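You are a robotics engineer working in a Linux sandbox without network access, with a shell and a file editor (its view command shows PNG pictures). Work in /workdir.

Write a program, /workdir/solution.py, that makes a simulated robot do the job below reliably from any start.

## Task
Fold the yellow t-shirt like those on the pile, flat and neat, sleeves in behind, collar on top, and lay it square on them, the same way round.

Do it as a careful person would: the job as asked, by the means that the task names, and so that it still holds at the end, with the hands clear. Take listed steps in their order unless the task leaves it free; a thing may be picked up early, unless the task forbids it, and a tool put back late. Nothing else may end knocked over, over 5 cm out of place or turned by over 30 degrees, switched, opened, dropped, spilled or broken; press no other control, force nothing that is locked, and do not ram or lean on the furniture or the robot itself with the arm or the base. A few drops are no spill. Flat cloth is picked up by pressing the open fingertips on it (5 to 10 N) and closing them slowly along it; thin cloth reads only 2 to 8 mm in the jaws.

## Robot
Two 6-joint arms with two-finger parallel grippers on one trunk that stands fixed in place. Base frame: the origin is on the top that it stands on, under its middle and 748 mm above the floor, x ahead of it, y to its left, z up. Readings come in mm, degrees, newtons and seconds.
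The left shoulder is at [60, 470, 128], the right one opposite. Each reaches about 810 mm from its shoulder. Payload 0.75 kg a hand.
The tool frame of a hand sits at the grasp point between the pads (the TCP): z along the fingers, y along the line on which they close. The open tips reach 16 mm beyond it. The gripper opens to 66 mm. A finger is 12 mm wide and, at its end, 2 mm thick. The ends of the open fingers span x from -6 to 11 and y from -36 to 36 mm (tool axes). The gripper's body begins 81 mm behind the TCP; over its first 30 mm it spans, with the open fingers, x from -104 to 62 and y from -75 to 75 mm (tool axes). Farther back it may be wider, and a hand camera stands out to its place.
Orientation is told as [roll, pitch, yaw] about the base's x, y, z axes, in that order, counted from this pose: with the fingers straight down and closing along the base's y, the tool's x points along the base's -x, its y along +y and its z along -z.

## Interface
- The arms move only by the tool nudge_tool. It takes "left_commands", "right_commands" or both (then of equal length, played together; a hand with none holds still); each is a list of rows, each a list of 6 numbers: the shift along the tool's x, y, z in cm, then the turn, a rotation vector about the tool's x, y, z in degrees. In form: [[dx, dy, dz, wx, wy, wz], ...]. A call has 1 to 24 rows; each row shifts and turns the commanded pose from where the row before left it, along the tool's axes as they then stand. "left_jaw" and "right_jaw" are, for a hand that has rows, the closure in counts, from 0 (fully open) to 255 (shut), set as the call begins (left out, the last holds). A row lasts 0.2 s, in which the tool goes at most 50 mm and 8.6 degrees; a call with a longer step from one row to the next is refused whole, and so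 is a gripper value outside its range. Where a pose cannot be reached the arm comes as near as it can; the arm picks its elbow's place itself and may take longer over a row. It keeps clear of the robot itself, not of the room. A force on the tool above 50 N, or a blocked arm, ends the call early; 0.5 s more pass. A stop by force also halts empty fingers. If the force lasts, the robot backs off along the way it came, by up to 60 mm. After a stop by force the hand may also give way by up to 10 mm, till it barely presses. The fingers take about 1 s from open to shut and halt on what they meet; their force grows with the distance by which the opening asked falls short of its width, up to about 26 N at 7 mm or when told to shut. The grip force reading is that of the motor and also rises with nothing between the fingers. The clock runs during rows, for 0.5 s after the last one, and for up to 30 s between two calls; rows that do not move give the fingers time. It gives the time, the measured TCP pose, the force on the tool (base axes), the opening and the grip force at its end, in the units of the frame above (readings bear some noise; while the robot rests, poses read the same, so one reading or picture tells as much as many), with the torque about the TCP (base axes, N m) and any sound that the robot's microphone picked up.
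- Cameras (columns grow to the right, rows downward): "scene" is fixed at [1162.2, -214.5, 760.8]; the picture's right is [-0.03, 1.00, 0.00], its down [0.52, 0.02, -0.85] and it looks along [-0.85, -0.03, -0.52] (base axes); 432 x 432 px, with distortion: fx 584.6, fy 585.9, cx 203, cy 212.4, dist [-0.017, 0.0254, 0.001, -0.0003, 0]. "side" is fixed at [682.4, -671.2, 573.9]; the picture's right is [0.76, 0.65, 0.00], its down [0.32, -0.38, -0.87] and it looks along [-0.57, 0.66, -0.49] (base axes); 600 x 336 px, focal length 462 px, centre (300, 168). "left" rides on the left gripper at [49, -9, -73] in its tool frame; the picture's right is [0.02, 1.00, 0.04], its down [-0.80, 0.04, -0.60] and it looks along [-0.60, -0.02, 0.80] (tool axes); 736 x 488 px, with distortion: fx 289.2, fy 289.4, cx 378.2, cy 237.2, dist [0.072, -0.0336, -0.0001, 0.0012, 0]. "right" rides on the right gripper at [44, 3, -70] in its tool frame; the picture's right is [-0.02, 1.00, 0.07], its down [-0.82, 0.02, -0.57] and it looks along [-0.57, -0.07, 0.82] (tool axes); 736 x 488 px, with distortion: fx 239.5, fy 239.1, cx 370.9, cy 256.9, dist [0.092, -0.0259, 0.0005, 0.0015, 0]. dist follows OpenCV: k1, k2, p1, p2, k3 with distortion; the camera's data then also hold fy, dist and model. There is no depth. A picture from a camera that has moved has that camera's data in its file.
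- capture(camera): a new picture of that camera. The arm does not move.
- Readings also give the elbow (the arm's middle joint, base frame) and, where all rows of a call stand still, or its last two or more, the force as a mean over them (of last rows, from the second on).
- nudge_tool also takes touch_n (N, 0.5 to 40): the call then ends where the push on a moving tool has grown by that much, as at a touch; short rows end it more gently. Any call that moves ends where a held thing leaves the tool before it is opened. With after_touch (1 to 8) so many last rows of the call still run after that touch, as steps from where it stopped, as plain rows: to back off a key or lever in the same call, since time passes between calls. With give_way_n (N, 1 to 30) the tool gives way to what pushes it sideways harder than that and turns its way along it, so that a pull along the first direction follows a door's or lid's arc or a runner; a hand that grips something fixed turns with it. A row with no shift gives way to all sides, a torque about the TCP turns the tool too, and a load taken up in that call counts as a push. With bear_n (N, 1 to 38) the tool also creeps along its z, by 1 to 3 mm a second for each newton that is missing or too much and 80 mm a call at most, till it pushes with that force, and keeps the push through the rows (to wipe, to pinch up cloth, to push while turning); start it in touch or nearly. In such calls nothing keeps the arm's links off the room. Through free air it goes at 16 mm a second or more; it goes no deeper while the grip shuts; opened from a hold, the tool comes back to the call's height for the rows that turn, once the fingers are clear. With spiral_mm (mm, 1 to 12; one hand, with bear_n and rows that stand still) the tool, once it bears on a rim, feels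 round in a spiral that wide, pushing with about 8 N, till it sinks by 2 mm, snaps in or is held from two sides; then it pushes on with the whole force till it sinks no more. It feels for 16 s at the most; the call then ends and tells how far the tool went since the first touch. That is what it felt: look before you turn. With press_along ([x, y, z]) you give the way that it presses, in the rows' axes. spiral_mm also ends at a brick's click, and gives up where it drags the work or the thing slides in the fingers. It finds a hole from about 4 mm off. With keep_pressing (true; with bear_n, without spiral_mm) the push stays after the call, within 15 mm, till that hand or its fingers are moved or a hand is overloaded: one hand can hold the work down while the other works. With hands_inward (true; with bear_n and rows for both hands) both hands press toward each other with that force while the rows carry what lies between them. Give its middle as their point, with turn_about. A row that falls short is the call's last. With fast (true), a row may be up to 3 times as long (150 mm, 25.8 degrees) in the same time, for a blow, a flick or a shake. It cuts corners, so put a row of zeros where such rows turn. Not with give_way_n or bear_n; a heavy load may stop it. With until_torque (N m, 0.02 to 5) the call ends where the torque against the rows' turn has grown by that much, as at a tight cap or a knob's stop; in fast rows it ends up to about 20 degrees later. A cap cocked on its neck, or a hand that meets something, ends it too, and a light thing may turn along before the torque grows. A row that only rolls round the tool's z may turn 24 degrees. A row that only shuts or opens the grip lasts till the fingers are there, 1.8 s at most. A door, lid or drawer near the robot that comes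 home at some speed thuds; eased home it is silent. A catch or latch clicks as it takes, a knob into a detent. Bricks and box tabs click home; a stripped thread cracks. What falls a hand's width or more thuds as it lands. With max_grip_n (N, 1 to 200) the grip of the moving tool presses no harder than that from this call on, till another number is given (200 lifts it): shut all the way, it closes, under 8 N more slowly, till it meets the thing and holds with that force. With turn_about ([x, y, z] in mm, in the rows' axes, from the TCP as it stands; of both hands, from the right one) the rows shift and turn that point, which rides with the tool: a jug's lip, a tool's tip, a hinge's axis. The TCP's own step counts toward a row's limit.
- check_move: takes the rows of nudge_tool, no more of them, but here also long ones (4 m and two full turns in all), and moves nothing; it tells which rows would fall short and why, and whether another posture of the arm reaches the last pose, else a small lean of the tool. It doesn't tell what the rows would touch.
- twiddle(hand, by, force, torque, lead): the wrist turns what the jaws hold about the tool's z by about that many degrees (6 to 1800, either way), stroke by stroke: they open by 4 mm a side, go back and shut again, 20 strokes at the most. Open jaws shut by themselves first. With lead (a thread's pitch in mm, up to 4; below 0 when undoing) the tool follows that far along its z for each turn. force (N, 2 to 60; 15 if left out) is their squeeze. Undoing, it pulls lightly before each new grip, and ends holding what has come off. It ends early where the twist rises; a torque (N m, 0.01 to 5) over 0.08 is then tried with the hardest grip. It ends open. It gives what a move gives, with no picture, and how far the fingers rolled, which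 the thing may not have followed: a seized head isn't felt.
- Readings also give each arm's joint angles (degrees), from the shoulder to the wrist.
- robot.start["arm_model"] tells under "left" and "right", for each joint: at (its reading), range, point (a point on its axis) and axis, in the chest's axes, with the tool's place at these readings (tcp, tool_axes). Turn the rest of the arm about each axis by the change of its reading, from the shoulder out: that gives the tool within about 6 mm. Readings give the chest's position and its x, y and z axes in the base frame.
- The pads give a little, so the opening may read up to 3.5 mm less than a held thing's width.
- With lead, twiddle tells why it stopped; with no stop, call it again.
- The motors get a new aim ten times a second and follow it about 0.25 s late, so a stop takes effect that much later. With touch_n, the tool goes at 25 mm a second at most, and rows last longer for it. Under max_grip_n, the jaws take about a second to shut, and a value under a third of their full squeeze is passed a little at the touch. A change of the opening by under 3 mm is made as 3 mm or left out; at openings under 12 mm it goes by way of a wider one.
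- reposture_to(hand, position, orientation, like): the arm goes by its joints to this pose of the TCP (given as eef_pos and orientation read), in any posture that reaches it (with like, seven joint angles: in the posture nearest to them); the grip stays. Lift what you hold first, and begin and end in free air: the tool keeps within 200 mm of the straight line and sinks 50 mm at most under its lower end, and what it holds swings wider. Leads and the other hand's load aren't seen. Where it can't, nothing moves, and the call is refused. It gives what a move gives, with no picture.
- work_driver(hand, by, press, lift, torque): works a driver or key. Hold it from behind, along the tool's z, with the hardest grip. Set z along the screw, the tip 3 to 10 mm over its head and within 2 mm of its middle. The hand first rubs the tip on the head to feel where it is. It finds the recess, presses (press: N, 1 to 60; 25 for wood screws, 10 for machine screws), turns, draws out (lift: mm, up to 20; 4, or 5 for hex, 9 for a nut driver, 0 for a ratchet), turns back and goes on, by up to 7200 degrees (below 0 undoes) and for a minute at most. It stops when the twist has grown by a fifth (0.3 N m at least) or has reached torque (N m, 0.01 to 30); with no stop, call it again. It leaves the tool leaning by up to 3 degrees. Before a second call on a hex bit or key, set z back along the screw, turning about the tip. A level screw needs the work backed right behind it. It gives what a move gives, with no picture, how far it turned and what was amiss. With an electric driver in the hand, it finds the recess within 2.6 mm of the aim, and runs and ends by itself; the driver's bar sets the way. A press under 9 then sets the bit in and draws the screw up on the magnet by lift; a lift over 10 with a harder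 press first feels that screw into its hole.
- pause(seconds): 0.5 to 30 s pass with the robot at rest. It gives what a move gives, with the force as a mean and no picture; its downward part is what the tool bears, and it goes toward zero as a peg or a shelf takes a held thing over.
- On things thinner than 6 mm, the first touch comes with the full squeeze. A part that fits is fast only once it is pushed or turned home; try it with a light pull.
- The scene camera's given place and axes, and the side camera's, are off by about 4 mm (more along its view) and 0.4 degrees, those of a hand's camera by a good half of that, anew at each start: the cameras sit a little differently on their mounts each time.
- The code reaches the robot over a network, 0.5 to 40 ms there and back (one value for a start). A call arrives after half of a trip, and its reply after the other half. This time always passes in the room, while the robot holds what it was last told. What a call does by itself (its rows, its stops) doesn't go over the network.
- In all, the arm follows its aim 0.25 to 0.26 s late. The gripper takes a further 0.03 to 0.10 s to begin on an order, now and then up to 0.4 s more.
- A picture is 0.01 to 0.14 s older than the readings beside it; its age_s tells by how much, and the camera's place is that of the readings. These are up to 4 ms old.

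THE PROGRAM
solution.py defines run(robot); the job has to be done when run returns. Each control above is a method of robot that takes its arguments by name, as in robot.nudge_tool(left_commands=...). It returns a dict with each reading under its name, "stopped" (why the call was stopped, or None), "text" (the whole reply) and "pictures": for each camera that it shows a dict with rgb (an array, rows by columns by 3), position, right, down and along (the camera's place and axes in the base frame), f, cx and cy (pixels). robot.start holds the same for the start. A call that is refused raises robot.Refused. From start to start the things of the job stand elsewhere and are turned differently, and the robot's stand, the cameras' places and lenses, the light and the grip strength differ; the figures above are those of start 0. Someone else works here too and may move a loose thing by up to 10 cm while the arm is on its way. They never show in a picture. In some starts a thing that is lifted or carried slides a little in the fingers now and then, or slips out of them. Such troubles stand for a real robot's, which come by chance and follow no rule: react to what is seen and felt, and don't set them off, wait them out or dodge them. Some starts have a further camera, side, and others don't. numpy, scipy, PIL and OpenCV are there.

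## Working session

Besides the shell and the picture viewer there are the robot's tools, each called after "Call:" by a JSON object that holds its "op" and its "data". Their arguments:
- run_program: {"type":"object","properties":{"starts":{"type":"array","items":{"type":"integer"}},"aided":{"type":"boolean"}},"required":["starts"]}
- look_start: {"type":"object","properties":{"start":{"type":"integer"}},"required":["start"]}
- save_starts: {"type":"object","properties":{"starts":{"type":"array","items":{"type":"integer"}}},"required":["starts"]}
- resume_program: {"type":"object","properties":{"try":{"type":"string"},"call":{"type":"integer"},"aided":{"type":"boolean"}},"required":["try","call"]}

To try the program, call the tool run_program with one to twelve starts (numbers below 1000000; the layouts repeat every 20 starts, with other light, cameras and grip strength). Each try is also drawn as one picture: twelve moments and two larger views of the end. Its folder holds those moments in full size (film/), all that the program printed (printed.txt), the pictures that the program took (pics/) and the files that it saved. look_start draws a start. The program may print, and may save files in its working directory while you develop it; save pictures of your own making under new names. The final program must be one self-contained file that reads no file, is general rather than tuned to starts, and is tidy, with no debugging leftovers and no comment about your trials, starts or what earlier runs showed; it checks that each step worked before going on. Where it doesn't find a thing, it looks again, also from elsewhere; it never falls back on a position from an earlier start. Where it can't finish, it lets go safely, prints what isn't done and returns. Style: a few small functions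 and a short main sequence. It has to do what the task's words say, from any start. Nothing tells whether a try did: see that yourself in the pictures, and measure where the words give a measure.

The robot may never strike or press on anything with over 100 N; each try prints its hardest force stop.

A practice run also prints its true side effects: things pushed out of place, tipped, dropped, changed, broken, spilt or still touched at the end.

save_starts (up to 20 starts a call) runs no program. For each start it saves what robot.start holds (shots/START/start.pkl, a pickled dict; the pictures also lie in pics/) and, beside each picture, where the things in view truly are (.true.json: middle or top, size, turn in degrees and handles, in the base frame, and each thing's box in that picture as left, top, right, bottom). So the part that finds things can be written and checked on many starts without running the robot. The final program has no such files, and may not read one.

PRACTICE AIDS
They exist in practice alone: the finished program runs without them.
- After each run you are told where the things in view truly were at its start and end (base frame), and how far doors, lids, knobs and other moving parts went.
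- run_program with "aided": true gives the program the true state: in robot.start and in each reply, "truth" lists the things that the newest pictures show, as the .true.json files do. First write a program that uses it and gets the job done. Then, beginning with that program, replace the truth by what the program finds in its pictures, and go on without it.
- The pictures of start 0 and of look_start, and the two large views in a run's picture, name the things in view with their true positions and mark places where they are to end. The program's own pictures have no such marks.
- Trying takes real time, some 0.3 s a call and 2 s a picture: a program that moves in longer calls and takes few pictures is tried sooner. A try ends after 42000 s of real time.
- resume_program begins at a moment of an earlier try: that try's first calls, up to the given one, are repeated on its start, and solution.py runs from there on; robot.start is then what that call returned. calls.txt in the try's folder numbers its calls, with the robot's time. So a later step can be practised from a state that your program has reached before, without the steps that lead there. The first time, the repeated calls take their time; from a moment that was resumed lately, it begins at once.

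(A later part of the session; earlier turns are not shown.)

```bash
cd /workdir && ls && cat src/task.py
```

```text
build.sh
exp.sh
lib0.py
log.txt
pics
runs
shots
solution.py
src
src_old
start0
tools
view
# ---------------------------------------------------------------- the work place

PLATES = np.array([165 - 365j, -170 - 365j, -170 - 575j, 165 - 575j])
SPREAD, ONE_SIDE_IN, STRIP = range(3)
CURL = 15


class Shirt(NamedTuple):
    plan: Plan
    frame: Frame
    stage: int


class Grip(NamedTuple):
    spot: complex
    yaw: float
    tilt: float

    def pose(self, height):
        return xyz(self.spot, height), attitude(self.yaw, self.tilt)

    def heel(self):
        """How far the corner of a tilted fingertip reaches below its middle."""
        return 8.5 * abs(spin(self.tilt).imag)


class Landing(NamedTuple):
    """The fingers' tilt and lean, their place from the pile's folded edge, and how much farther out the right hand grips."""
    tilt: float
    lean: float
    end: complex
    outward: float


class Bench:
    """The arms and what they have found out about the table and the pile."""

    def __init__(self, robot):
        self.robot, self.arms = robot, Arms(robot, self.floor)
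        self.table, self.pile_top, self.pile = 0.0, 60.0, None
        self.half_width = self.pile_end = self.pile_print = self.known_table = self.shirt_spot = None

    def floor(self, spots):
        if self.pile is None:
            return self.pile_top + 60
        local = self.pile.local(spots) - 300
        outside = np.maximum(abs(local.real) - 100, abs(local.imag) - 90)
        return np.interp(outside, [15, 45], [self.pile_top + 5, self.table])

    def picture(self, hand):
        picture = self.robot.capture(camera=hand)["pictures"][hand]
        return dbg_view(View(hand, picture, *self.arms.reading(hand)), picture) #DBG
        return View(hand, picture, *self.arms.reading(hand))

    def look(self, hand, spot, height, shots):
        """Views of a spot, one for each (offset of the camera, wrist angle, distance)."""
        views = []
        for shot in shots:
            self.arms.travel({hand: viewpoint(hand, xyz(spot, height), self.floor, *shot)})
            views.append(self.picture(hand))
        return views

    def plan(self, views, height):
        return Plan(views, self.arms.errors, height)

    def locate(self):
        """Look round till the shirt and the pile are seen; return their rough frames and the views."""
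        views = []
        for x, y in ((300, 200), (450, 100), (200, 330), (450, 350)):
            for hand, side in zip(HANDS, (1, -1)):
                views += self.look(hand, x + 1j * side * y, 0, [(0, -90 * side, 520), (0, 90 * side, 520)])
            shirt, shirt_score = self.plan(views, 0).search(SHIRT)
            pile, pile_score = self.plan(views, 45).search(FOLDED, avoid=shirt.at(SHIRT))
            dbg('coarse', shirt, shirt_score, pile, pile_score) #DBG
            if min(shirt_score, pile_score) > 0.4:
                return shirt, pile, views
        raise Setback("the shirt and the pile were not both found")

    def survey(self):
        """Find the shirt and the pile, and calibrate the arms on the shirt's outline."""
        for _ in range(3):
            shirt, pile, views = self.locate()
            for hand, side in (("right", -1), ("left", 1)):
                views += self.look(hand, shirt.at(220), 0, [(150 + 100j * side, 110 * side, 470), (-80j * side, 35 * side, 380),
                                                            (-170, -35 * side, 500), (230j * side, -110 * side, 450)])
            errors, height, misfit = calibrate(
                views, lambda spots: (beyond(shirt.at(SHIRT), spots) < 45) & (beyond(pile.at(FOLDED), spots) > 40))
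            dbg('calib', errors, height, misfit) #DBG
            if misfit < 2:
                self.arms.errors, self.table, self.pile, self.shirt_spot = errors, height - 3, pile, shirt.at(220)
                self.known_table = np.r_[shirt.at(SHIRT), pile.at(FOLDED), PLATES]
                return
        raise Setback("the views of the shirt do not agree")

    def find_print(self, views, frame):
        """The middle of a shirt's print, and the height at which the views agree on it."""
        heights = self.table + np.arange(15.0, 160)
        patch = frame.at(np.dot([1, 1j], combinations(np.arange(222, 360, 3), np.arange(-69, 70, 3))))
        labels = sum(view.labels(self.arms.errors, xyz(patch, heights[:, None])) for view in views)
        best = (labels ** 2).sum(1).argmax()
        return np.average(patch, weights=(labels[best] < 0) + 1e-9), heights[best]

    def pile_views(self):
        return self.look("left", self.pile.at(300), self.pile_top, [(120j, -45, 400), (0, 0, 400), (-120j, 45, 400)])

    def measure_pile(self):
        """The place, height and size of the pile's top shirt; its print gives the height in stereo."""
        shirt = self.shirt_spot + 130 * spin(np.arange(0, 360, 45))
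        for _ in range(3):
            middle, views = self.pile.at(300), self.pile_views()
            pile, score = self.plan(views, self.pile_top - 6).search(FOLDED, avoid=shirt)
            if score < 0.5:
                continue
            self.pile_print, self.pile_top = self.find_print(views, pile)
            plan = self.plan(views, self.pile_top - 6)
            self.pile = plan.fit(pile, *border(FOLDED))
            points, normals = border(FOLDED)
            gaps = plan.edge(self.pile, points, normals, 20)
            self.half_width = 84 + np.nanmean(gaps[abs(normals.imag) > 0.99])
            self.pile_end = 207 - np.nanmedian(gaps[normals.real < -0.99])
            dbg_plan('pile', plan, self.pile, FOLDED, self.pile.at(303), score, self.pile_top, self.half_width, self.pile_end) #DBG
            if abs(self.pile.at(300) - middle) < 60 and np.isfinite(self.half_width + self.pile_end):
                return
        raise Setback("the pile was not found")

    def find_shirt(self, stages):
        """The shirt on the table and the one of these stages that it is in."""
        views = []
        for hand, wrists in (("right", (-90, 90)), ("right", (45, -45)), ("left", (-60, 60))):
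            views += self.look(hand, self.shirt_spot, self.table, [(0, wrist, 520) for wrist in wrists])
            plan = self.plan(views, self.table + 7)
            found = [(*plan.search(self.outline(stage), avoid=self.pile.at(FOLDED)), stage) for stage in stages]
            frame, score, stage = max(found, key=lambda match: match[1])
            points, normals = border(self.outline(stage))
            if stage == ONE_SIDE_IN:
                frame = plan.fit(frame, points[points.imag < 70], normals[points.imag < 70])
            seen = np.mean(plan.cloth(frame.at(points)) != 0)
            dbg_edges(plan, frame, stage) #DBG
            dbg_plan('shirt', plan, frame, self.outline(stage), stage, seen, np.round([100 * f[1] for f in found])) #DBG
            if score > 0.5:
                self.shirt_spot = frame.at(220)
                if seen > 0.98 or hand == "left":
                    return Shirt(plan, frame, stage)
        raise Setback("the shirt does not lie spread out on the table")

    def outline(self, stage):
        return trimmed(*[self.half_width] * stage)

    def crowding(self, spots):
        """By how much outlines overlap the pile or the robot's feet, or leave the known part of the table."""
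        over = [30 - beyond(self.pile.at(FOLDED), spots), 70 - abs(spots), -0.5 * beyond(PLATES, spots),
                0.5 * (beyond(self.known_table, spots) - 35)]
        return np.maximum(over, 0).max(-1).sum(0)

    def best_grip(self, hand, spot, ridge, turn=0.0, other=None):
        """Cost and grip of the easiest pinch along a ridge from which the hand can still turn by that much."""
        twist, flip, tilt = combinations(np.arange(-30, 31, 10), (0, 180), np.arange(-30, 46, 7.5))
        yaw = np.asarray(ridge)[..., None] + twist + flip
        tip, axes = xyz(np.asarray(spot)[..., None], self.table + 5), attitude(yaw, tilt)
        wrist = inverse(hand, tip, axes)[0][..., 5]
        cost = (sum(20 * strain(hand, tip + [0, 0, rise], axes, self.floor, other) for rise in (0, 45))
                + 5 * np.maximum(abs(wrist - turn) - 150, 0) + 0.1 * abs(wrist - turn / 2) + abs(tilt) + twist ** 2 / 12)
        best = cost.argmin(-1)
        return cost.min(-1), Grip(spot, ridge + (twist + flip)[best], tilt[best])

    def line_grips(self, spots, turn=0.0):
        """Grips for both hands along the line through their spots, with room between the arms."""
        ridge = np.angle(spots["right"] - spots["left"], deg=True)
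        right = self.best_grip("right", spots["right"], ridge, turn)[1]
        balls, radii = arm_balls("right", xyz(right.spot, self.table + 25), attitude(right.yaw, right.tilt))
        dbg('cost', self.best_grip("left", spots["left"], ridge, turn, (balls, radii + 10))[0]) #DBG
        return {"left": self.best_grip("left", spots["left"], ridge, turn, (balls, radii + 10))[1], "right": right}

    def approach(self, plan, grips):
        """Bring the hands over their spots and make sure that the shirt still lies as in the plan."""
        self.arms.travel({hand: grip.pose(self.table + 55) for hand, grip in grips.items()})
        self.arms.sent.update({hand: self.arms.reading(hand) for hand in grips if self.arms.lag(hand) > 18})
        patch = np.dot([1, 1j], combinations(np.arange(-140, 141, 5), np.arange(-140, 141, 5)))
        spots = np.concatenate([grip.spot + patch for grip in grips.values()])
        expected = np.fix(1.01 * plan.cloth(spots + 18 * spin(np.arange(0, 360, 45))[:, None]).mean(0))
        agreement = self.plan([self.picture(hand) for hand in grips], self.table + 10).cloth(spots) * expected
        agreement = agreement[(agreement != 0) & (beyond(self.pile.at(FOLDED), spots) > 40)]
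        dbg('close look', np.mean(agreement < 0), grips) #DBG
        if (agreement < 0).sum() > 0.2 * len(agreement):
            raise Setback("the shirt is no longer where it was seen")

    def press(self, grips, opening, forces):
        """Lower the fingertips till they press on the cloth with these forces."""
        arms, forces = self.arms, dict(zip(HANDS, forces))
        give = {hand: softness(hand, grip.spot) for hand, grip in grips.items()}
        arms.follow({hand: [grip.pose(self.table + (3 if forces[hand] else 7) + grip.heel() - forces[hand] * give[hand])]
                     for hand, grip in grips.items()}, 10, opening)
        for _ in range(4):
            lack = {hand: forces[hand] - arms.readings[hand + "_force"][2] for hand in grips if forces[hand]}
            if all(-6 < value < 2.5 for value in lack.values()):
                break
            arms.follow({hand: [arms.aim(hand, -np.clip(lack[hand] * give[hand], -6, 7))] for hand in lack})

    def lined_up(self, grips, opening):
        """Press once, and return the grips turned against the angle by which the yielding arms have missed their line."""
        self.press(grips, opening, (12, 12))
        left, right = (complex(*self.arms.tip(hand)[:2]) for hand in HANDS)
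        miss = np.clip(np.angle((right - left) / (grips["right"].spot - grips["left"].spot), deg=True), -6, 6)
        dbg('miss', miss) #DBG
        middle = (grips["left"].spot + grips["right"].spot) / 2
        grips = {hand: grip._replace(spot=middle + (grip.spot - middle) * spin(-miss)) for hand, grip in grips.items()}
        self.arms.follow({hand: [grip.pose(self.table + 45)] for hand, grip in grips.items()}, 20)
        return grips

    def pinch(self, grips, opening, thickness):
        """Press the open fingertips on the cloth and close them along it; again and harder where they take too little."""
        for force in (12, 15, 17):
            self.arms.set_fingers(grips, opening)
            self.press(grips, opening, (force, force))
            self.arms.set_fingers(grips, 0)
            grips = {hand: grip for hand, grip in grips.items() if self.arms.width(hand) < thickness}
            if not grips:
                return
            opening = min(opening + 6, 66)
        if min(map(self.arms.width, grips)) < 1:
            raise Setback("a pinch took no cloth")

    def feel_table(self, grips):
        """Correct the table's height by that of the fingertips which press on it."""
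        heights = [self.arms.tip(hand)[2] - grip.heel() for hand, grip in grips.items()]
        dbg('felt', np.array(heights) - self.table) #DBG
        self.table += np.clip(np.mean(heights) - 3 - self.table, -8, 4)

    def paths(self, grips, keys, spread=1.0, curl=0.0, firmness=1.0):
        """Poses of both hands for keys of (spot between them, turn, height, lean, the lean's weight).

        With a positive lean the fingers point to the left of the line from the right hand to the left.
        """
        left, right = grips["left"].spot, grips["right"].spot
        keys = np.array([((left + right) / 2, 0, self.table + 4, 0, 0.1), *keys], complex)
        steps = [np.linspace(a, b, 2 + int(np.linalg.norm((b - a)[:3] * [1, 3, 1]) / 45))[1:] for a, b in zip(keys, keys[1:])]
        middle, *rest = np.concatenate([keys[:1], *steps]).T
        turn, height, lean, weight = np.real(rest)
        paths, others, begun = {}, [None] * len(turn), np.minimum(np.arange(len(turn)) / 3, 1)
        for hand, grip in grips.items():
            tips = xyz(middle + (grip.spot - middle[0]) * spin(turn) * (1 + (spread - 1) * begun), height)
            way = np.sign((spin(grip.yaw) / (left - right)).real)
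            wishes = [(0, grip.tilt + curl * share, way * value) for value, share in zip(lean, begun)]
            weights = [(50, 50, 50)] + [(4 * firmness, 1.5 * firmness, value) for value in weight[1:]]
            paths[hand] = list(zip(tips, lean_along(hand, tips, grip.yaw + turn, wishes, weights, self.floor, others)))
            others = [arm_balls(hand, *pose) for pose in paths[hand]]
        return {hand: path[1:] for hand, path in paths.items()}

    def carry(self, paths, step=32):
        self.arms.follow(paths, step)
        dbg_snap(self) #DBG
        if min(map(self.arms.width, paths)) < 1:
            raise Setback("the cloth slipped out of a hand")

    def release(self, opening=26, distance=35):
        """Open the fingers, draw them back and lift them."""
        arms = self.arms
        rises = {hand: 2 + 20 * softness(hand, complex(*arms.aim(hand)[0][:2])) ** 2 for hand in HANDS}
        arms.follow({hand: [arms.aim(hand, rise)] for hand, rise in rises.items()}, max(rises.values()) / 4, opening)
        poses = {hand: arms.aim(hand) for hand in HANDS}
        arms.follow({hand: [(tip - distance * axes[:, 2] + [0, 0, rise], axes) for rise in (rises[hand], 40)]
                     for hand, (tip, axes) in poses.items()}, 20)

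    def let_go(self):
        """Lower what the hands still hold as far as is safe, and release it."""
        if min(map(self.arms.width, HANDS)) < 12:
            paths = {}
            for hand in HANDS:
                tip, axes = self.arms.aim(hand)
                tips = tip - np.linspace(0, 1, 12)[:, None] * [0, 0, max(0, tip[2] - self.floor(complex(*tip[:2])) - 30)]
                paths[hand] = [(tips[np.argmin(30 * strain(hand, tips, axes, self.floor) + tips[:, 2])], axes)]
            self.arms.follow(paths, 25)
            self.release()


# ---------------------------------------------------------------- the folds

def fold_line(shirt, across, taper):
    """The spots for the left hand (at the hem) and the right (at the shoulder) on a line along the shirt.

    The line runs a little inward toward the hem, so that the lower half hides under the upper one.
    """
    spots = {}
    for hand, end, way in (("left", 1j * taper * across, -1), ("right", 372 + 1j * across, 1)):
        frame = shirt.plan.fit_near(shirt.frame, SHIRT, end - 26 * way - 26j) if shirt.stage == SPREAD else shirt.frame
        gaps = shirt.plan.edge(frame, end + 1j * np.arange(-8, 9, 4), way, 110)
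        if np.isnan(gaps).all():
            raise Setback("the end of a fold line was not seen")
        spots[hand] = frame.at(end + way * (np.nanmedian(gaps) - 26))
    dbg('line', [shirt.frame.local(spot) for spot in spots.values()]) #DBG
    return spots


def turned_over(shirt):
    """A part of the left side that lies turned over: a frame on its crease that points to where it belongs, and its depth."""
    cells = np.arange(0, 400, 4)[:, None] + 1j * np.arange(0, 240, 4)
    whole, mark = (cv2.fillPoly(np.zeros(cells.shape), [np.int32(xyz(corners)[:, 1::-1] / 4)], 1) for corners in (SHIRT, PRINT))
    whole, cloth = ndimage.binary_erosion(whole, iterations=2), shirt.plan.cloth(shirt.frame.at(cells)) >= 0
    parts, count = ndimage.label(whole & ~cloth & ~ndimage.binary_dilation(mark, iterations=3))
    part = max((parts == label for label in range(1, count + 2)), key=np.sum)
    crease, missing = cells[ndimage.binary_dilation(part) & whole & cloth], cells[part]
    dbg('missing', len(missing), len(crease)) #DBG
    if not 10 < len(crease) < len(missing) / 5:
        return None
    way = 1j * np.sqrt(((crease - crease.mean()) ** 2).sum())
    way *= np.sign(((missing.mean() - crease.mean()) / way).real) / abs(way)
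    local = (missing - crease.mean()) / way
    foot = crease.mean() + 1j * way * np.average(local.imag, weights=local.real ** 2)
    dbg('flap', foot, np.angle(way, deg=True), local.real.max()) #DBG
    if local.real.max() < 55:
        return None
    return Frame(shirt.frame.at(foot), shirt.frame.angle + np.angle(way, deg=True)), local.real.max() + 10


def stroke_open(bench, shirt, crease, depth, clearance):
    """Hold the shirt down with one hand and brush the turned-over part outward with the other."""
    spots = {"right": crease.at(np.array([-depth - 100])), "left": crease.at(np.linspace(-depth - 5, 0.4 * depth, 5))}
    yaw, tilt = combinations(np.arange(0, 360, 15), np.arange(-37.5, 46, 7.5))
    axes, grips, other = attitude(yaw, tilt), {}, None
    for hand, way in (("right", 1), ("left", -1)):
        tips = xyz(spots[hand], bench.table + np.array([[8], [55], [90]])).reshape(-1, 1, 3)
        best = np.argmin(strain(hand, tips, axes, bench.floor, other).sum(0) + 5 * (tilt < 0)
                         + 20 * np.linalg.norm(axes[..., 2] - attitude(crease.angle, 30 * way)[:, 2], axis=1))
        dbg(hand, strain(hand, tips, axes[best], bench.floor, other).ravel()) #DBG
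        grips[hand], other = Grip(spots[hand][0], yaw[best], tilt[best]), arm_balls(hand, tips[0, 0], axes[best])
    bench.approach(shirt.plan, grips)
    bench.press(grips, 16, (0, 8))
    tips = xyz(spots["left"], bench.table + clearance + grips["left"].heel() + np.array([0, 0, 1, 8, 20]))
    bench.arms.follow({"left": [(tip, axes[best]) for tip in tips]}, 14)
    dbg_snap(bench) #DBG
    bench.release()


def folding_place(bench):
    """Where to lay the shirt with its first side tucked in, so that the arms can do all the folds."""
    x, y, angle = combinations(np.arange(195, 376, 18), np.arange(-240, -59, 18), np.arange(-135, -82, 7.5))
    frames = Frame(x + 1j * y - MIDDLE * spin(angle), angle)
    cost = 10 * bench.crowding(frames.at(border(bench.outline(ONE_SIDE_IN))[0][::3, None]).T)
    for hand, along, way in (("left", 26, -1), ("right", 351, 1)):
        cost += bench.best_grip(hand, frames.at(along - 90j), angle)[0]
        for edge in (1, -1):
            tips = xyz(frames.at(along + 80j * edge), bench.table + 15)
            cost += 0.7 * np.min([strain(hand, tips, attitude(angle + flip, 0, roll * edge), bench.floor)
                                  for flip, roll in ((0, -40), (180, 40))], 0)
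        cost += 20 * strain(hand, xyz(frames.at(MIDDLE + 12 + 50j * way), bench.table + np.array([[5], [60]])),
                            attitude(angle - 90 * way, 42), bench.floor).max(0)
    dbg('place', frames.at(MIDDLE)[cost.argmin()], frames.angle[cost.argmin()], cost.min()) #DBG
    return Frame(frames.origin[cost.argmin()], angle[cost.argmin()])


def tuck_left_side(bench, shirt):
    """Lift the shirt by a line along its left side, turn it and lay it down on the part beyond the line."""
    across = bench.half_width + 6
    spots, goal = fold_line(shirt, across, 0.89), folding_place(bench)
    line, start = spots["right"] - spots["left"], sum(spots.values()) / 2
    angle = np.angle(line, deg=True)
    turn = wrap(goal.angle - angle + 90) - 90
    grips = bench.line_grips(spots, turn)
    keys = [(start - 1j * spin(angle) * back, share * turn, bench.table + height, 0, 0.1)
            for back, share, height in ((18, 0, 80), (78, 0.15, 300))]
    keys += [(goal.at(188 + 1j * (across - back)), turn, bench.table + height, lean, weight)
             for back, height, lean, weight in ((255, across + 258, 0, 0.1), (310, across + 222, 0, 0.1), (195, 150, 20, 0.3),
                                                (74, 36, 40, 2.5), (8, 14, 40, 0.5))]
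    paths = bench.paths(grips, keys, spread=max(1, 315 / abs(line)) + 0.025, firmness=2)
    bench.approach(shirt.plan, grips)
    bench.pinch(grips, 54, 2.7)
    bench.carry(paths, 35)
    bench.release()


def tuck_right_side(bench, shirt):
    """Raise the right side by its fold line till the sleeve hangs free, and lay it back on the sleeve.

    Where the left fold fell too far in, the line is set farther out, so that the strip gets the pile's width.
    """
    left = shirt.plan.edge(shirt.frame, np.arange(160, 221, 10) + 1j * bench.half_width, 1j, 45)
    across = bench.half_width + 5 - 0.6 * np.median(np.clip(np.nan_to_num(left, nan=-9), -15, 3))
    spots = fold_line(shirt, -across, 0.93)
    angle = np.angle(spots["right"] - spots["left"], deg=True)
    grips = bench.line_grips(spots)
    bench.approach(shirt.plan, grips)
    bench.pinch(grips, 54, 2.7)
    bench.feel_table(grips)
    keys = [(sum(spots.values()) / 2 + 1j * spin(angle) * back, 0, bench.table + height, -lean, weight)
            for back, height, lean, weight in ((18, 50, 0, 0.1), (140, 170, 0, 0.1), (120, 115, 20, 0.3),
                                               (56, 40, 45, 1.5), (28, 23, 45, 2), (5, 17, 45, 2))]
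    bench.carry(bench.paths(grips, keys, spread=1.0125), 30)
    bench.release()


def measure_strip(bench, shirt):
    """A frame on the middle line of the strip, with the collar where the outline has it, and the strip's half width."""
    plan, along = shirt.plan, np.arange(150.0, 351, 10)
    points, normals = border(bench.outline(STRIP))
    sides = abs(normals.imag) > 0.99
    frame = plan.fit(shirt.frame, points[sides], normals[sides], (15, 15))
    left, right = (np.nanmedian(plan.edge(frame, along + 1j * side * bench.half_width, 1j * side, 40)) for side in (1, -1))
    neck = np.nanmedian(plan.edge(frame, NECK + 1j * np.arange(-20, 21, 5), 1, 40))
    dbg('strip', left, right, neck, frame.angle - shirt.frame.angle) #DBG
    if not np.isfinite(left + right + neck):
        raise Setback("the edges of the folded sides were not seen")
    return Frame(frame.at(neck + 0.5j * (left - right)), frame.angle), bench.half_width + (left + right) / 2


def best_landing(bench, half):
    """How to hold the strip over the pile with the hands that far from its middle, as the right arm's reach allows.

    The more the fingers point forward, the farther the fold falls ahead of them when they open.
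    """
    tilt, lean, short, outward = combinations((37.5, 45), np.arange(-60, 46, 7.5), np.arange(0, 19, 3), np.arange(0, 19, 3))
    end = np.interp(lean, (-60, 45), (37, 21)) + short * (0.5 + 1j)
    tips = xyz(bench.pile.at(bench.pile_end + end + 1j * (half + outward)), bench.pile_top + 31)
    best = np.argmin(30 * strain("right", tips, attitude(bench.pile.angle - 90, tilt + CURL, lean), bench.floor)
                     + 3 * tilt - lean + 15 * short + 3 * outward)
    dbg('landing', tilt[best], lean[best], end[best], outward[best]) #DBG
    return Landing(tilt[best], lean[best], end[best], outward[best])


def way_to_pile(bench, fold, landing):
    """Keys that peel the strip off the table by its fold, carry it to the pile and lay it down from the collar's end."""
    _, lean, end, outward = landing
    turn, top, early = wrap(bench.pile.angle - fold.angle) + 3, bench.pile_top, min(0, lean / 3)
    keys = [(fold.at(ahead), 0, bench.table + height, ahead / 3, 0.1) for ahead, height in ((18, 50), (90, 160), (81, 230))]
    keys.append((fold.at(-50), 0.15 * turn, top + 220, 0, 0.3))
    for back, height, share, weight in ((193, 218, 0, 0.3), (190, 195, 0, 0.3), (188, 168, 0, 0.3), (104, 112, 0.3, 0.3),
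                                        (44 + end.real / 2, 58, 0.8, 0.5), (end.real, 31, 1, 3)):
        aside = end.imag + outward * (share - 0.5) + 4 + (1 - share) * np.interp(turn, (-80, -35), (-7, 2))
        spot = bench.pile.at(bench.pile_end + back + 1j * aside)
        keys.append((spot, turn, top + height, early + share * (lean - early), weight))
    return keys


def fold_onto_pile(bench, shirt):
    """Lift the strip by its middle and lay it on the pile with the lower half underneath."""
    frame, half_width = measure_strip(bench, shirt)
    half = max(38, 48 + 1.7 * (half_width - 84))
    landing = best_landing(bench, half)
    fold = Frame(frame.at(bench.pile_end - 5 - min(landing.lean, 0) / 6 + 0.5j * landing.outward), frame.angle)
    grips = {hand: Grip(fold.at(1j * way * (half + landing.outward / 2)), fold.angle - 90 * way, landing.tilt)
             for hand, way in zip(HANDS, (-1, 1))}
    paths = bench.paths(grips, way_to_pile(bench, fold, landing), spread=1 + 3.5 / half, curl=CURL, firmness=4)
    hanging = max(index for index, (tip, _) in enumerate(paths["left"]) if tip[2] > bench.pile_top + 190)
    bench.approach(shirt.plan, grips)
    bench.pinch(bench.lined_up(grips, 64), 64, 5.4)
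    bench.carry({hand: path[:hanging + 1] for hand, path in paths.items()})
    bench.carry({hand: bench.arms.against_sag(hand, path[hanging:]) for hand, path in paths.items()})
    bench.release(38, 55)


def pat_flat(bench):
    """Press the air out of the shirt on the pile with the open fingertips."""
    along, across, height = combinations((335, 280, 228), (-20, 20), (60, 13, 13, 60))
    tips = xyz(bench.pile.at(along + 1j * across), bench.pile_top + height)
    axes = min(attitude(bench.pile.angle + np.array([0, 180])), key=lambda way: strain("left", tips, way, bench.floor).sum())
    bench.arms.travel({"left": (tips[0], axes)})
    bench.arms.follow({"left": [(tip, axes) for tip in tips]}, 14)


def fold_shirt(bench):
    """Look at the shirt and do the step that its state calls for, till it lies on the pile."""
    stages, strokes = {SPREAD}, 0
    for _ in range(10):
        try:
            bench.let_go()
            shirt = bench.find_shirt(stages)
            flap = shirt.stage == SPREAD and strokes < 3 and turned_over(shirt)
            if flap:
                strokes += 1
                stroke_open(bench, shirt, *flap, clearance=9 - 2 * strokes)
            elif shirt.stage == SPREAD:
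                stages.add(ONE_SIDE_IN)
                tuck_left_side(bench, shirt)
            elif shirt.stage == ONE_SIDE_IN:
                stages.add(STRIP)
                tuck_right_side(bench, shirt)
            else:
                bench.measure_pile()
                return fold_onto_pile(bench, shirt)
        except Setback as setback:
            print("Setback:", setback)
            dbg('SETBACK', setback) #DBG
    raise Setback("the shirt is not folded onto the pile")


def check_pile(bench):
    """Make sure that the shirt lies face up and square on the pile."""
    views = bench.pile_views()
    spot, height = bench.find_print(views, bench.pile)
    gaps = bench.plan(views, (bench.pile_top + height) / 2).edge(bench.pile, *border(FOLDED), 60)
    dbg('print', bench.pile.local(spot) - bench.pile.local(bench.pile_print), height - bench.pile_top, np.nanmax(gaps)) #DBG
    dbg_truth(bench); dbg_end(bench) #DBG
    if height < bench.pile_top + 8 or abs(spot - bench.pile_print) > 35:
        raise Setback("the shirt does not lie face up on the middle of the pile")
    if np.sum(gaps > 31) > 2:
        raise Setback("the shirt sticks out over the edge of the pile")


def run(robot):
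    bench = Bench(robot)
    dbg_start(bench) #DBG
    try:
        bench.survey()
        bench.measure_pile()
        fold_shirt(bench)
        bench.look("left", bench.pile.at(300), bench.pile_top, [(0, 0, 400)]); dbg_truth(bench) #DBG
        pat_flat(bench)
        check_pile(bench)
    except (Setback, robot.Refused, ValueError) as setback:
        print("Not done:", setback)
    try:
        bench.let_go()
        bench.arms.travel({})
    except (Setback, robot.Refused) as setback:
        print("The hands are not parked:", setback)
```

```bash
cd /workdir && cat src/head.py src/motion.py; ls runs | tail -20; ls runs/038_start1106/pics | tail -5;  ls runs/039_start1106/pics | tail -5
```

```text
"""Fold a t-shirt with two arms and lay it on the pile of folded ones.

The shirt stays face up. Both hands pinch it on a fold line and lay it down so that the part beyond
the line ends up underneath: one side, then the other, then the lower half, which is done on the pile.
Places on the table are complex numbers (x + iy, mm); in the shirt's own frame the real part runs from
the middle of the hem to the collar and the imaginary part to the left.
"""
import re
from typing import NamedTuple

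import cv2
import numpy as np
from scipy import ndimage
from scipy.spatial import ConvexHull, cKDTree
from scipy.spatial.transform import Rotation

# ---------------------------------------------------------------- geometry and arms

HANDS = ("left", "right")
SHOULDER = {"left": np.array([60.0, 470.0, 128.0]), "right": np.array([60.0, -470.0, 128.0])}
UPPER_ARM, FOREARM, HAND, ELBOW_SET = 305.9, 300.0, 199.7, 11.3
TIP = np.array([2.5, 0.0, 16.0])
HAND_BALLS = np.array([[0, 0, -55, 25], [45, 0, -85, 22], [-78, 0, -102, 40], [0, 52, -100, 32],
                       [0, -52, -100, 32], [0, 0, -145, 42], [0, 0, -200, 42]], float)
JOINT_RANGE = np.array([[-172, -100, 16, -172, -100, -172], [172, 69, 175, 172, 124, 172]])
LEANS = (np.arange(-45, 46, 7.5), np.arange(-45, 76, 7.5), np.arange(-75, 76, 7.5))


class Setback(Exception):
    """A step did not work."""


class Frame(NamedTuple):
    origin: complex
    angle: float

    def at(self, local):
        return self.origin + spin(self.angle) * local

    def local(self, spot):
        return (spot - self.origin) / spin(self.angle)


def spin(degrees):
    return np.exp(1j * np.radians(degrees))


def wrap(degrees):
    return (degrees + 180) % 360 - 180


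def xyz(spot, z=0.0):
    return np.stack(np.broadcast_arrays(np.real(spot), np.imag(spot), z), -1)


def combinations(*ranges):
    return [axis.ravel() for axis in np.meshgrid(*ranges, indexing="ij")]


def stacked(poses):
    return map(np.array, zip(*poses))


def about(axis, degrees):
    """Rotation matrices about a base axis (0, 1, 2) for an array of angles."""
    a = np.radians(np.asarray(degrees, float))
    i, j = (axis + 1) % 3, (axis + 2) % 3
    m = np.zeros(a.shape + (3, 3))
    m[..., axis, axis] = 1
    m[..., i, i] = m[..., j, j] = np.cos(a)
    m[..., j, i], m[..., i, j] = np.sin(a), -np.sin(a)
    return m


def attitude(yaw, tilt=0.0, roll=0.0):
    """Tool axes for a pinched ridge along yaw; the fingers point along it by tilt, to its left by roll."""
    return about(2, yaw) @ about(0, roll) @ about(1, 180 - np.asarray(tilt, float))


def forward(hand, q):
    """Fingertip position and tool axes for six joint angles."""
    waist = about(2, q[0])
    forearm = waist @ about(1, q[1] + q[2])
    axes = forearm @ about(2, q[3]) @ about(1, q[4]) @ about(2, q[5])
    wrist = SHOULDER[hand] + UPPER_ARM * (waist @ about(1, q[1] + ELBOW_SET))[:, 2] + FOREARM * forearm[:, 2]
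    return wrist + axes @ (TIP + [0, 0, HAND]), axes


def inverse(hand, tip, axes):
    """Joint angles, elbow and shoulder-to-wrist distance for fingertip poses."""
    w = tip - axes @ (TIP + [0, 0, HAND]) - SHOULDER[hand]
    span = np.linalg.norm(w, axis=-1)
    waist = np.degrees(np.arctan2(w[..., 1], w[..., 0]))
    line = np.degrees(np.arccos(w[..., 2] / span))

    def corner(near, far):
        return np.degrees(np.arccos(np.clip((near ** 2 + span ** 2 - far ** 2) / (2 * near * span), -1, 1)))

    upper, fore = line - corner(UPPER_ARM, FOREARM), line + corner(FOREARM, UPPER_ARM)
    m = np.swapaxes(about(2, waist) @ about(1, fore), -1, -2) @ axes
    wrist = np.degrees([np.arctan2(m[..., 1, 2], m[..., 0, 2]), np.arccos(np.clip(m[..., 2, 2], -1, 1)),
                        np.arctan2(m[..., 2, 1], -m[..., 2, 0])])
    elbow = SHOULDER[hand] + UPPER_ARM * (about(2, waist) @ about(1, upper))[..., 2]
    return np.stack([waist, upper - ELBOW_SET, fore - upper + ELBOW_SET, *wrist], -1), elbow, span


def arm_balls(hand, tip, axes, elbow=None):
    """Centres and radii of balls that cover the hand and the forearm."""
    elbow = inverse(hand, tip, axes)[1] if elbow is None else elbow
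    balls = np.asarray(tip)[..., None, :] + (HAND_BALLS[:, :3] - TIP) @ np.swapaxes(axes, -1, -2)
    wrist = balls[..., -1:, :]
    forearm = wrist + np.linspace(0.2, 1, 5)[:, None] * (elbow[..., None, :] - wrist)
    return np.concatenate([balls, forearm], -2), np.r_[HAND_BALLS[:, 3], 40, 36, 32, 40, 48]


def clash(first, second):
    """By how much two arms' balls come too near to each other."""
    gaps = np.linalg.norm(first[0][..., None, :] - second[0][..., None, :, :], axis=-1) - first[1][:, None] - second[1]
    return np.maximum(12 - gaps.min((-1, -2)), 0)


def strain(hand, tip, axes, floor, other=None):
    """By how much (mm or degrees) poses pass the arm's limits or come too near to anything; 0 is fine."""
    q, elbow, span = inverse(hand, tip, axes)
    balls, radii = arm_balls(hand, tip, axes, elbow)
    spots, bottom = balls[..., 0] + 1j * balls[..., 1], balls[..., 2] - radii
    mast = abs(spots) - radii - np.interp(bottom, [50, 70, 140], [58, 40, 25])
    own_base = abs(spots[..., :7] - complex(*SHOULDER[hand][:2])) - radii[:7] - 95
    over = [span - 600, q[..., 1] - 67, -70 - q[..., 1], q[..., 2] - 172, abs(q[..., 3]) - 115,
            12 - q[..., 4], q[..., 4] - 119, abs(q[..., 5]) - 165,
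            (floor(spots) + 10 - bottom).max(-1), 8 - mast.min(-1), -own_base.min(-1)]
    return np.maximum(over, 0).sum(0) + (0 if other is None else clash((balls, radii), other))


def lean_along(hand, tips, yaws, wishes, weights, floor, others):
    """Tool axes along a path: the smoothest (twist, tilt, roll) that keep near the wishes and within reach."""
    grid = np.stack(np.meshgrid(*LEANS, indexing="ij"), -1)
    turned = attitude(*np.moveaxis(grid, -1, 0))
    totals, wrist = [], None
    for tip, yaw, wish, weight, other in zip(tips, yaws, wishes, weights, others):
        cost = ((grid - wish) ** 2 * weight).sum(-1) + 3000 * strain(hand, tip, about(2, yaw) @ turned, floor, other)
        wrists = inverse(hand, tip, about(2, yaw) @ turned)[0][..., 5]
        if totals:
            before = totals[-1]
            for axis, values in enumerate(LEANS):
                jump = 4 * (values[:, None] - values) ** 2
                before = np.moveaxis((np.moveaxis(before, axis, -1)[..., None, :] + jump).min(-1), -1, axis)
            cost += before + 1e6 * (abs(wrists - wrist) > 120)
        totals.append(cost)
        wrist = wrists.flat[cost.argmin()]
    grid, leans = grid.reshape(-1, 3), []
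    for total in totals[::-1]:
        jump = 4 * ((grid - leans[-1]) ** 2).sum(-1) if leans else 0
        leans.append(grid[np.argmin(total.ravel() + jump)])
    twist, tilt, roll = np.transpose(leans[::-1])
    dbg(hand, 'leans', [tuple(int(x) for x in l) for l in leans[::3][::-1]], 'strain', strain(hand, tips, attitude(yaws + twist, tilt, roll), floor).max().round()) #DBG
    return attitude(yaws + twist, tilt, roll)


def softness(hand, spot):
    """By how many mm a newton lifts the hand at that spot."""
    return 1 / (0.5 + 2e5 / abs(spot - complex(*SHOULDER[hand][:2])) ** 2)


def in_steps(paths, step):
    """The paths from their first poses on, cut into equally many steps that are short enough for a row."""
    poses = {hand: [] for hand in paths}
    for legs in zip(*(zip(path, path[1:]) for path in paths.values())):
        turns = [Rotation.from_matrix(b[1] @ a[1].T).as_rotvec() for a, b in legs]
        count = int(0.999 + max(1, *(np.linalg.norm(b[0] - a[0]) / step for a, b in legs),
                                *(np.degrees(np.linalg.norm(turn)) / 8.4 for turn in turns)))
        for hand, (a, b), turn in zip(paths, legs, turns):
            poses[hand] += [(a[0] + share * (b[0] - a[0]), Rotation.from_rotvec(share * turn).as_matrix() @ a[1])
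                            for share in np.arange(1, count + 1) / count]
    return poses


PARKED = {"left": (np.array([330.0, 430.0, 280.0]), attitude(0)), "right": (np.array([330.0, -520.0, 280.0]), attitude(0))}


class Arms:
    """Both arms, moved by absolute fingertip poses that are corrected for the joints' errors."""

    def __init__(self, robot, floor):
        self.robot, self.floor = robot, floor
        self.errors = {hand: np.zeros(12) for hand in HANDS}
        self.readings = dict(robot.pause(seconds=0.5))
        self.sent = {hand: self.reading(hand) for hand in HANDS}

    def reading(self, hand):
        axes = Rotation.from_euler("xyz", self.readings[hand + "_orientation"], degrees=True).as_matrix() @ attitude(0)
        return np.array(self.readings[hand + "_eef_pos"]) + axes @ TIP, axes

    def shifted(self, hand, pose, sign):
        """The true pose for one that the motors read (sign 1), or the reverse (-1), kept within the joints' range."""
        return forward(hand, np.clip(inverse(hand, *pose)[0] + sign * self.errors[hand][:6], *JOINT_RANGE))

    def tip(self, hand):
        return self.shifted(hand, self.reading(hand), 1)[0]

    def aim(self, hand, rise=0.0):
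        tip, axes = self.shifted(hand, self.sent[hand], 1)
        return tip + [0, 0, rise], axes

    def follow(self, paths, step=45.0, opening=None):
        """Pass through the poses, all hands in step."""
        paths = {hand: [self.shifted(hand, pose, -1) for pose in path] for hand, path in paths.items()}
        for _ in range(9):
            paths = in_steps({hand: [self.sent[hand], *path] for hand, path in paths.items()}, step)
            done = self.nudge({hand: path[:24] for hand, path in paths.items()}, opening)
            paths = {hand: path[done:] for hand, path in paths.items()}
            if not any(paths.values()):
                return
        raise Setback("an arm could not follow its path")

    def nudge(self, poses, opening):
        """Send one call and return how many of its rows ran."""
        args = {}
        for hand, path in poses.items():
            args[hand + "_commands"] = [
                [*(r0.T @ (p1 - r1 @ TIP - p0 + r0 @ TIP) / 10).tolist(),
                 *Rotation.from_matrix(r0.T @ r1).as_rotvec(degrees=True).tolist()]
                for (p0, r0), (p1, r1) in zip([self.sent[hand], *path], path)]
            if opening is not None:
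                args[hand + "_jaw"] = int(round(255 * (1 - opening / 66)))
        self.readings.update(self.robot.nudge_tool(**args))
        shortfalls = re.findall(r"(left|right) hand out of reach.*?row (\d+).*?short by ([\d.]+) mm", self.readings["text"])
        rows = min([*map(len, poses.values()), *(int(row) for _, row, _ in shortfalls)])
        self.sent.update({hand: path[rows - 1] for hand, path in poses.items()})
        log_move(self, poses) #DBG
        if self.readings["stopped"] or any(self.lag(hand) > 40 for hand in poses):
            self.sent.update({hand: self.reading(hand) for hand in poses})
            raise Setback(self.readings["stopped"] or "an arm did not get where it was sent")
        self.sent.update({hand: self.reading(hand) for hand, _, short in shortfalls if float(short) > 5})
        return rows

    def set_fingers(self, hands, opening):
        self.nudge({hand: [self.sent[hand]] * 9 for hand in hands}, opening)

    def width(self, hand):
        return self.readings[hand + "_grip_width"]

    def lag(self, hand):
        return np.linalg.norm(self.reading(hand)[0] - self.sent[hand][0])

    def against_sag(self, hand, path):
        """The path, shifted to make up for what the hand now lacks, less and less toward its end."""
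        lack = self.sent[hand][0] - self.reading(hand)[0] + [0, 0, 5 * softness(hand, complex(*path[0][0][:2]))]
        return [(tip + share * lack, axes) for (tip, axes), share in zip(path, 1 - np.linspace(0, 1, len(path)) ** 2)]

    def raised(self, hand, pose):
        """Joint angles for the pose, lifted clear of what lies on the table as far as the arm allows."""
        tips = pose[0] + np.linspace(0, 1, 8)[:, None] * [0, 0, max(0, 160 - pose[0][2])]
        return inverse(hand, tips[np.argmin(30 * strain(hand, tips, pose[1], self.floor) - tips[:, 2])], pose[1])[0]

    def route(self, hand, goal, aside):
        """Poses up, across and down to the goal; aside, the hand turns while the arm is swung outward."""
        first, last = self.raised(hand, self.aim(hand)), self.raised(hand, goal)
        joints = np.linspace(first, last, 4)
        if aside:
            joints[1:3] = first, last
            joints[1:3, 0] = -25 * np.sign(SHOULDER[hand][1])
        joints = [first, *(q for a, b in zip(joints, joints[1:]) for q in np.linspace(a, b, 4)[1:])]
        return [forward(hand, q) for q in joints] + [goal]

    def travel(self, goals):
        """Move the empty, open hands to their goals; a hand with none is parked."""
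        goals, options = {**PARKED, **goals}, []
        for aside in ((0, 0), (0, 1), (1, 0), (1, 1)):
            paths = {hand: self.route(hand, goals[hand], way) for hand, way in zip(HANDS, aside)}
            risk = sum(strain(hand, *stacked(path[1:-2]), self.floor).sum() for hand, path in paths.items())
            for waits in ((0, 0), (0, 10), (10, 0)):
                timed = {hand: [self.aim(hand)] * wait + path + path[-1:] * (max(waits) - wait)
                         for (hand, path), wait in zip(paths.items(), waits)}
                (balls, radii), right = (arm_balls(hand, *stacked(path)) for hand, path in timed.items())
                options.append((risk + 3 * clash((balls, radii + 15), right).max() + 8 * sum(aside) + sum(waits), timed))
        dbg('travel', [round(o[0]) for o in options]) if options[0][0] > 8 else 0 #DBG
        self.follow(min(options, key=lambda option: option[0])[1], opening=66)


036_start492
036_start494
036_start496
036_start497
036_start498
036_start502
037_start1100
037_start1101
037_start1102
037_start1103
037_start1104
037_start1105
037_start1106
037_start1108
037_start1109
037_start1110
037_start1111
037_start1112
038_start1106
039_start1106
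074_side.png
075_right.json
075_right.png
076_left.json
076_left.png
076_side.png
077_right.json
077_right.png
078_left.json
078_left.png
```

```bash
cd /workdir && python3 -c "
from PIL import Image
fs=['runs/038_start1106/pics/073_scene.png','runs/038_start1106/pics/074_side.png','runs/038_start1106/pics/075_right.png','runs/039_start1106/pics/075_scene.png','runs/039_start1106/pics/076_side.png','runs/039_start1106/pics/077_right.png']
im=Image.new('RGB',(1800,1000))
for i,f in enumerate(fs):
    a=Image.open(f); im.paste(a,([0,440,1050][i%3],(i//3)*500))
im.save('view/a.png')
"; grep -n -A12 '^55' runs/037_start1106/calls.txt | cut -c1-600 | head -40
```

```text
55:55 132.5 s nudge_tool
56-56 133.6 s nudge_tool
57-57 135.0 s nudge_tool
58-58 136.3 s nudge_tool
59-59 141.1 s nudge_tool
60-60 141.2 s capture
61-61 146.6 s nudge_tool
62-62 149.6 s nudge_tool
63-63 149.6 s capture
64-64 152.7 s nudge_tool
65-65 152.7 s capture
66-66 157.4 s nudge_tool
67-67 157.4 s capture
```

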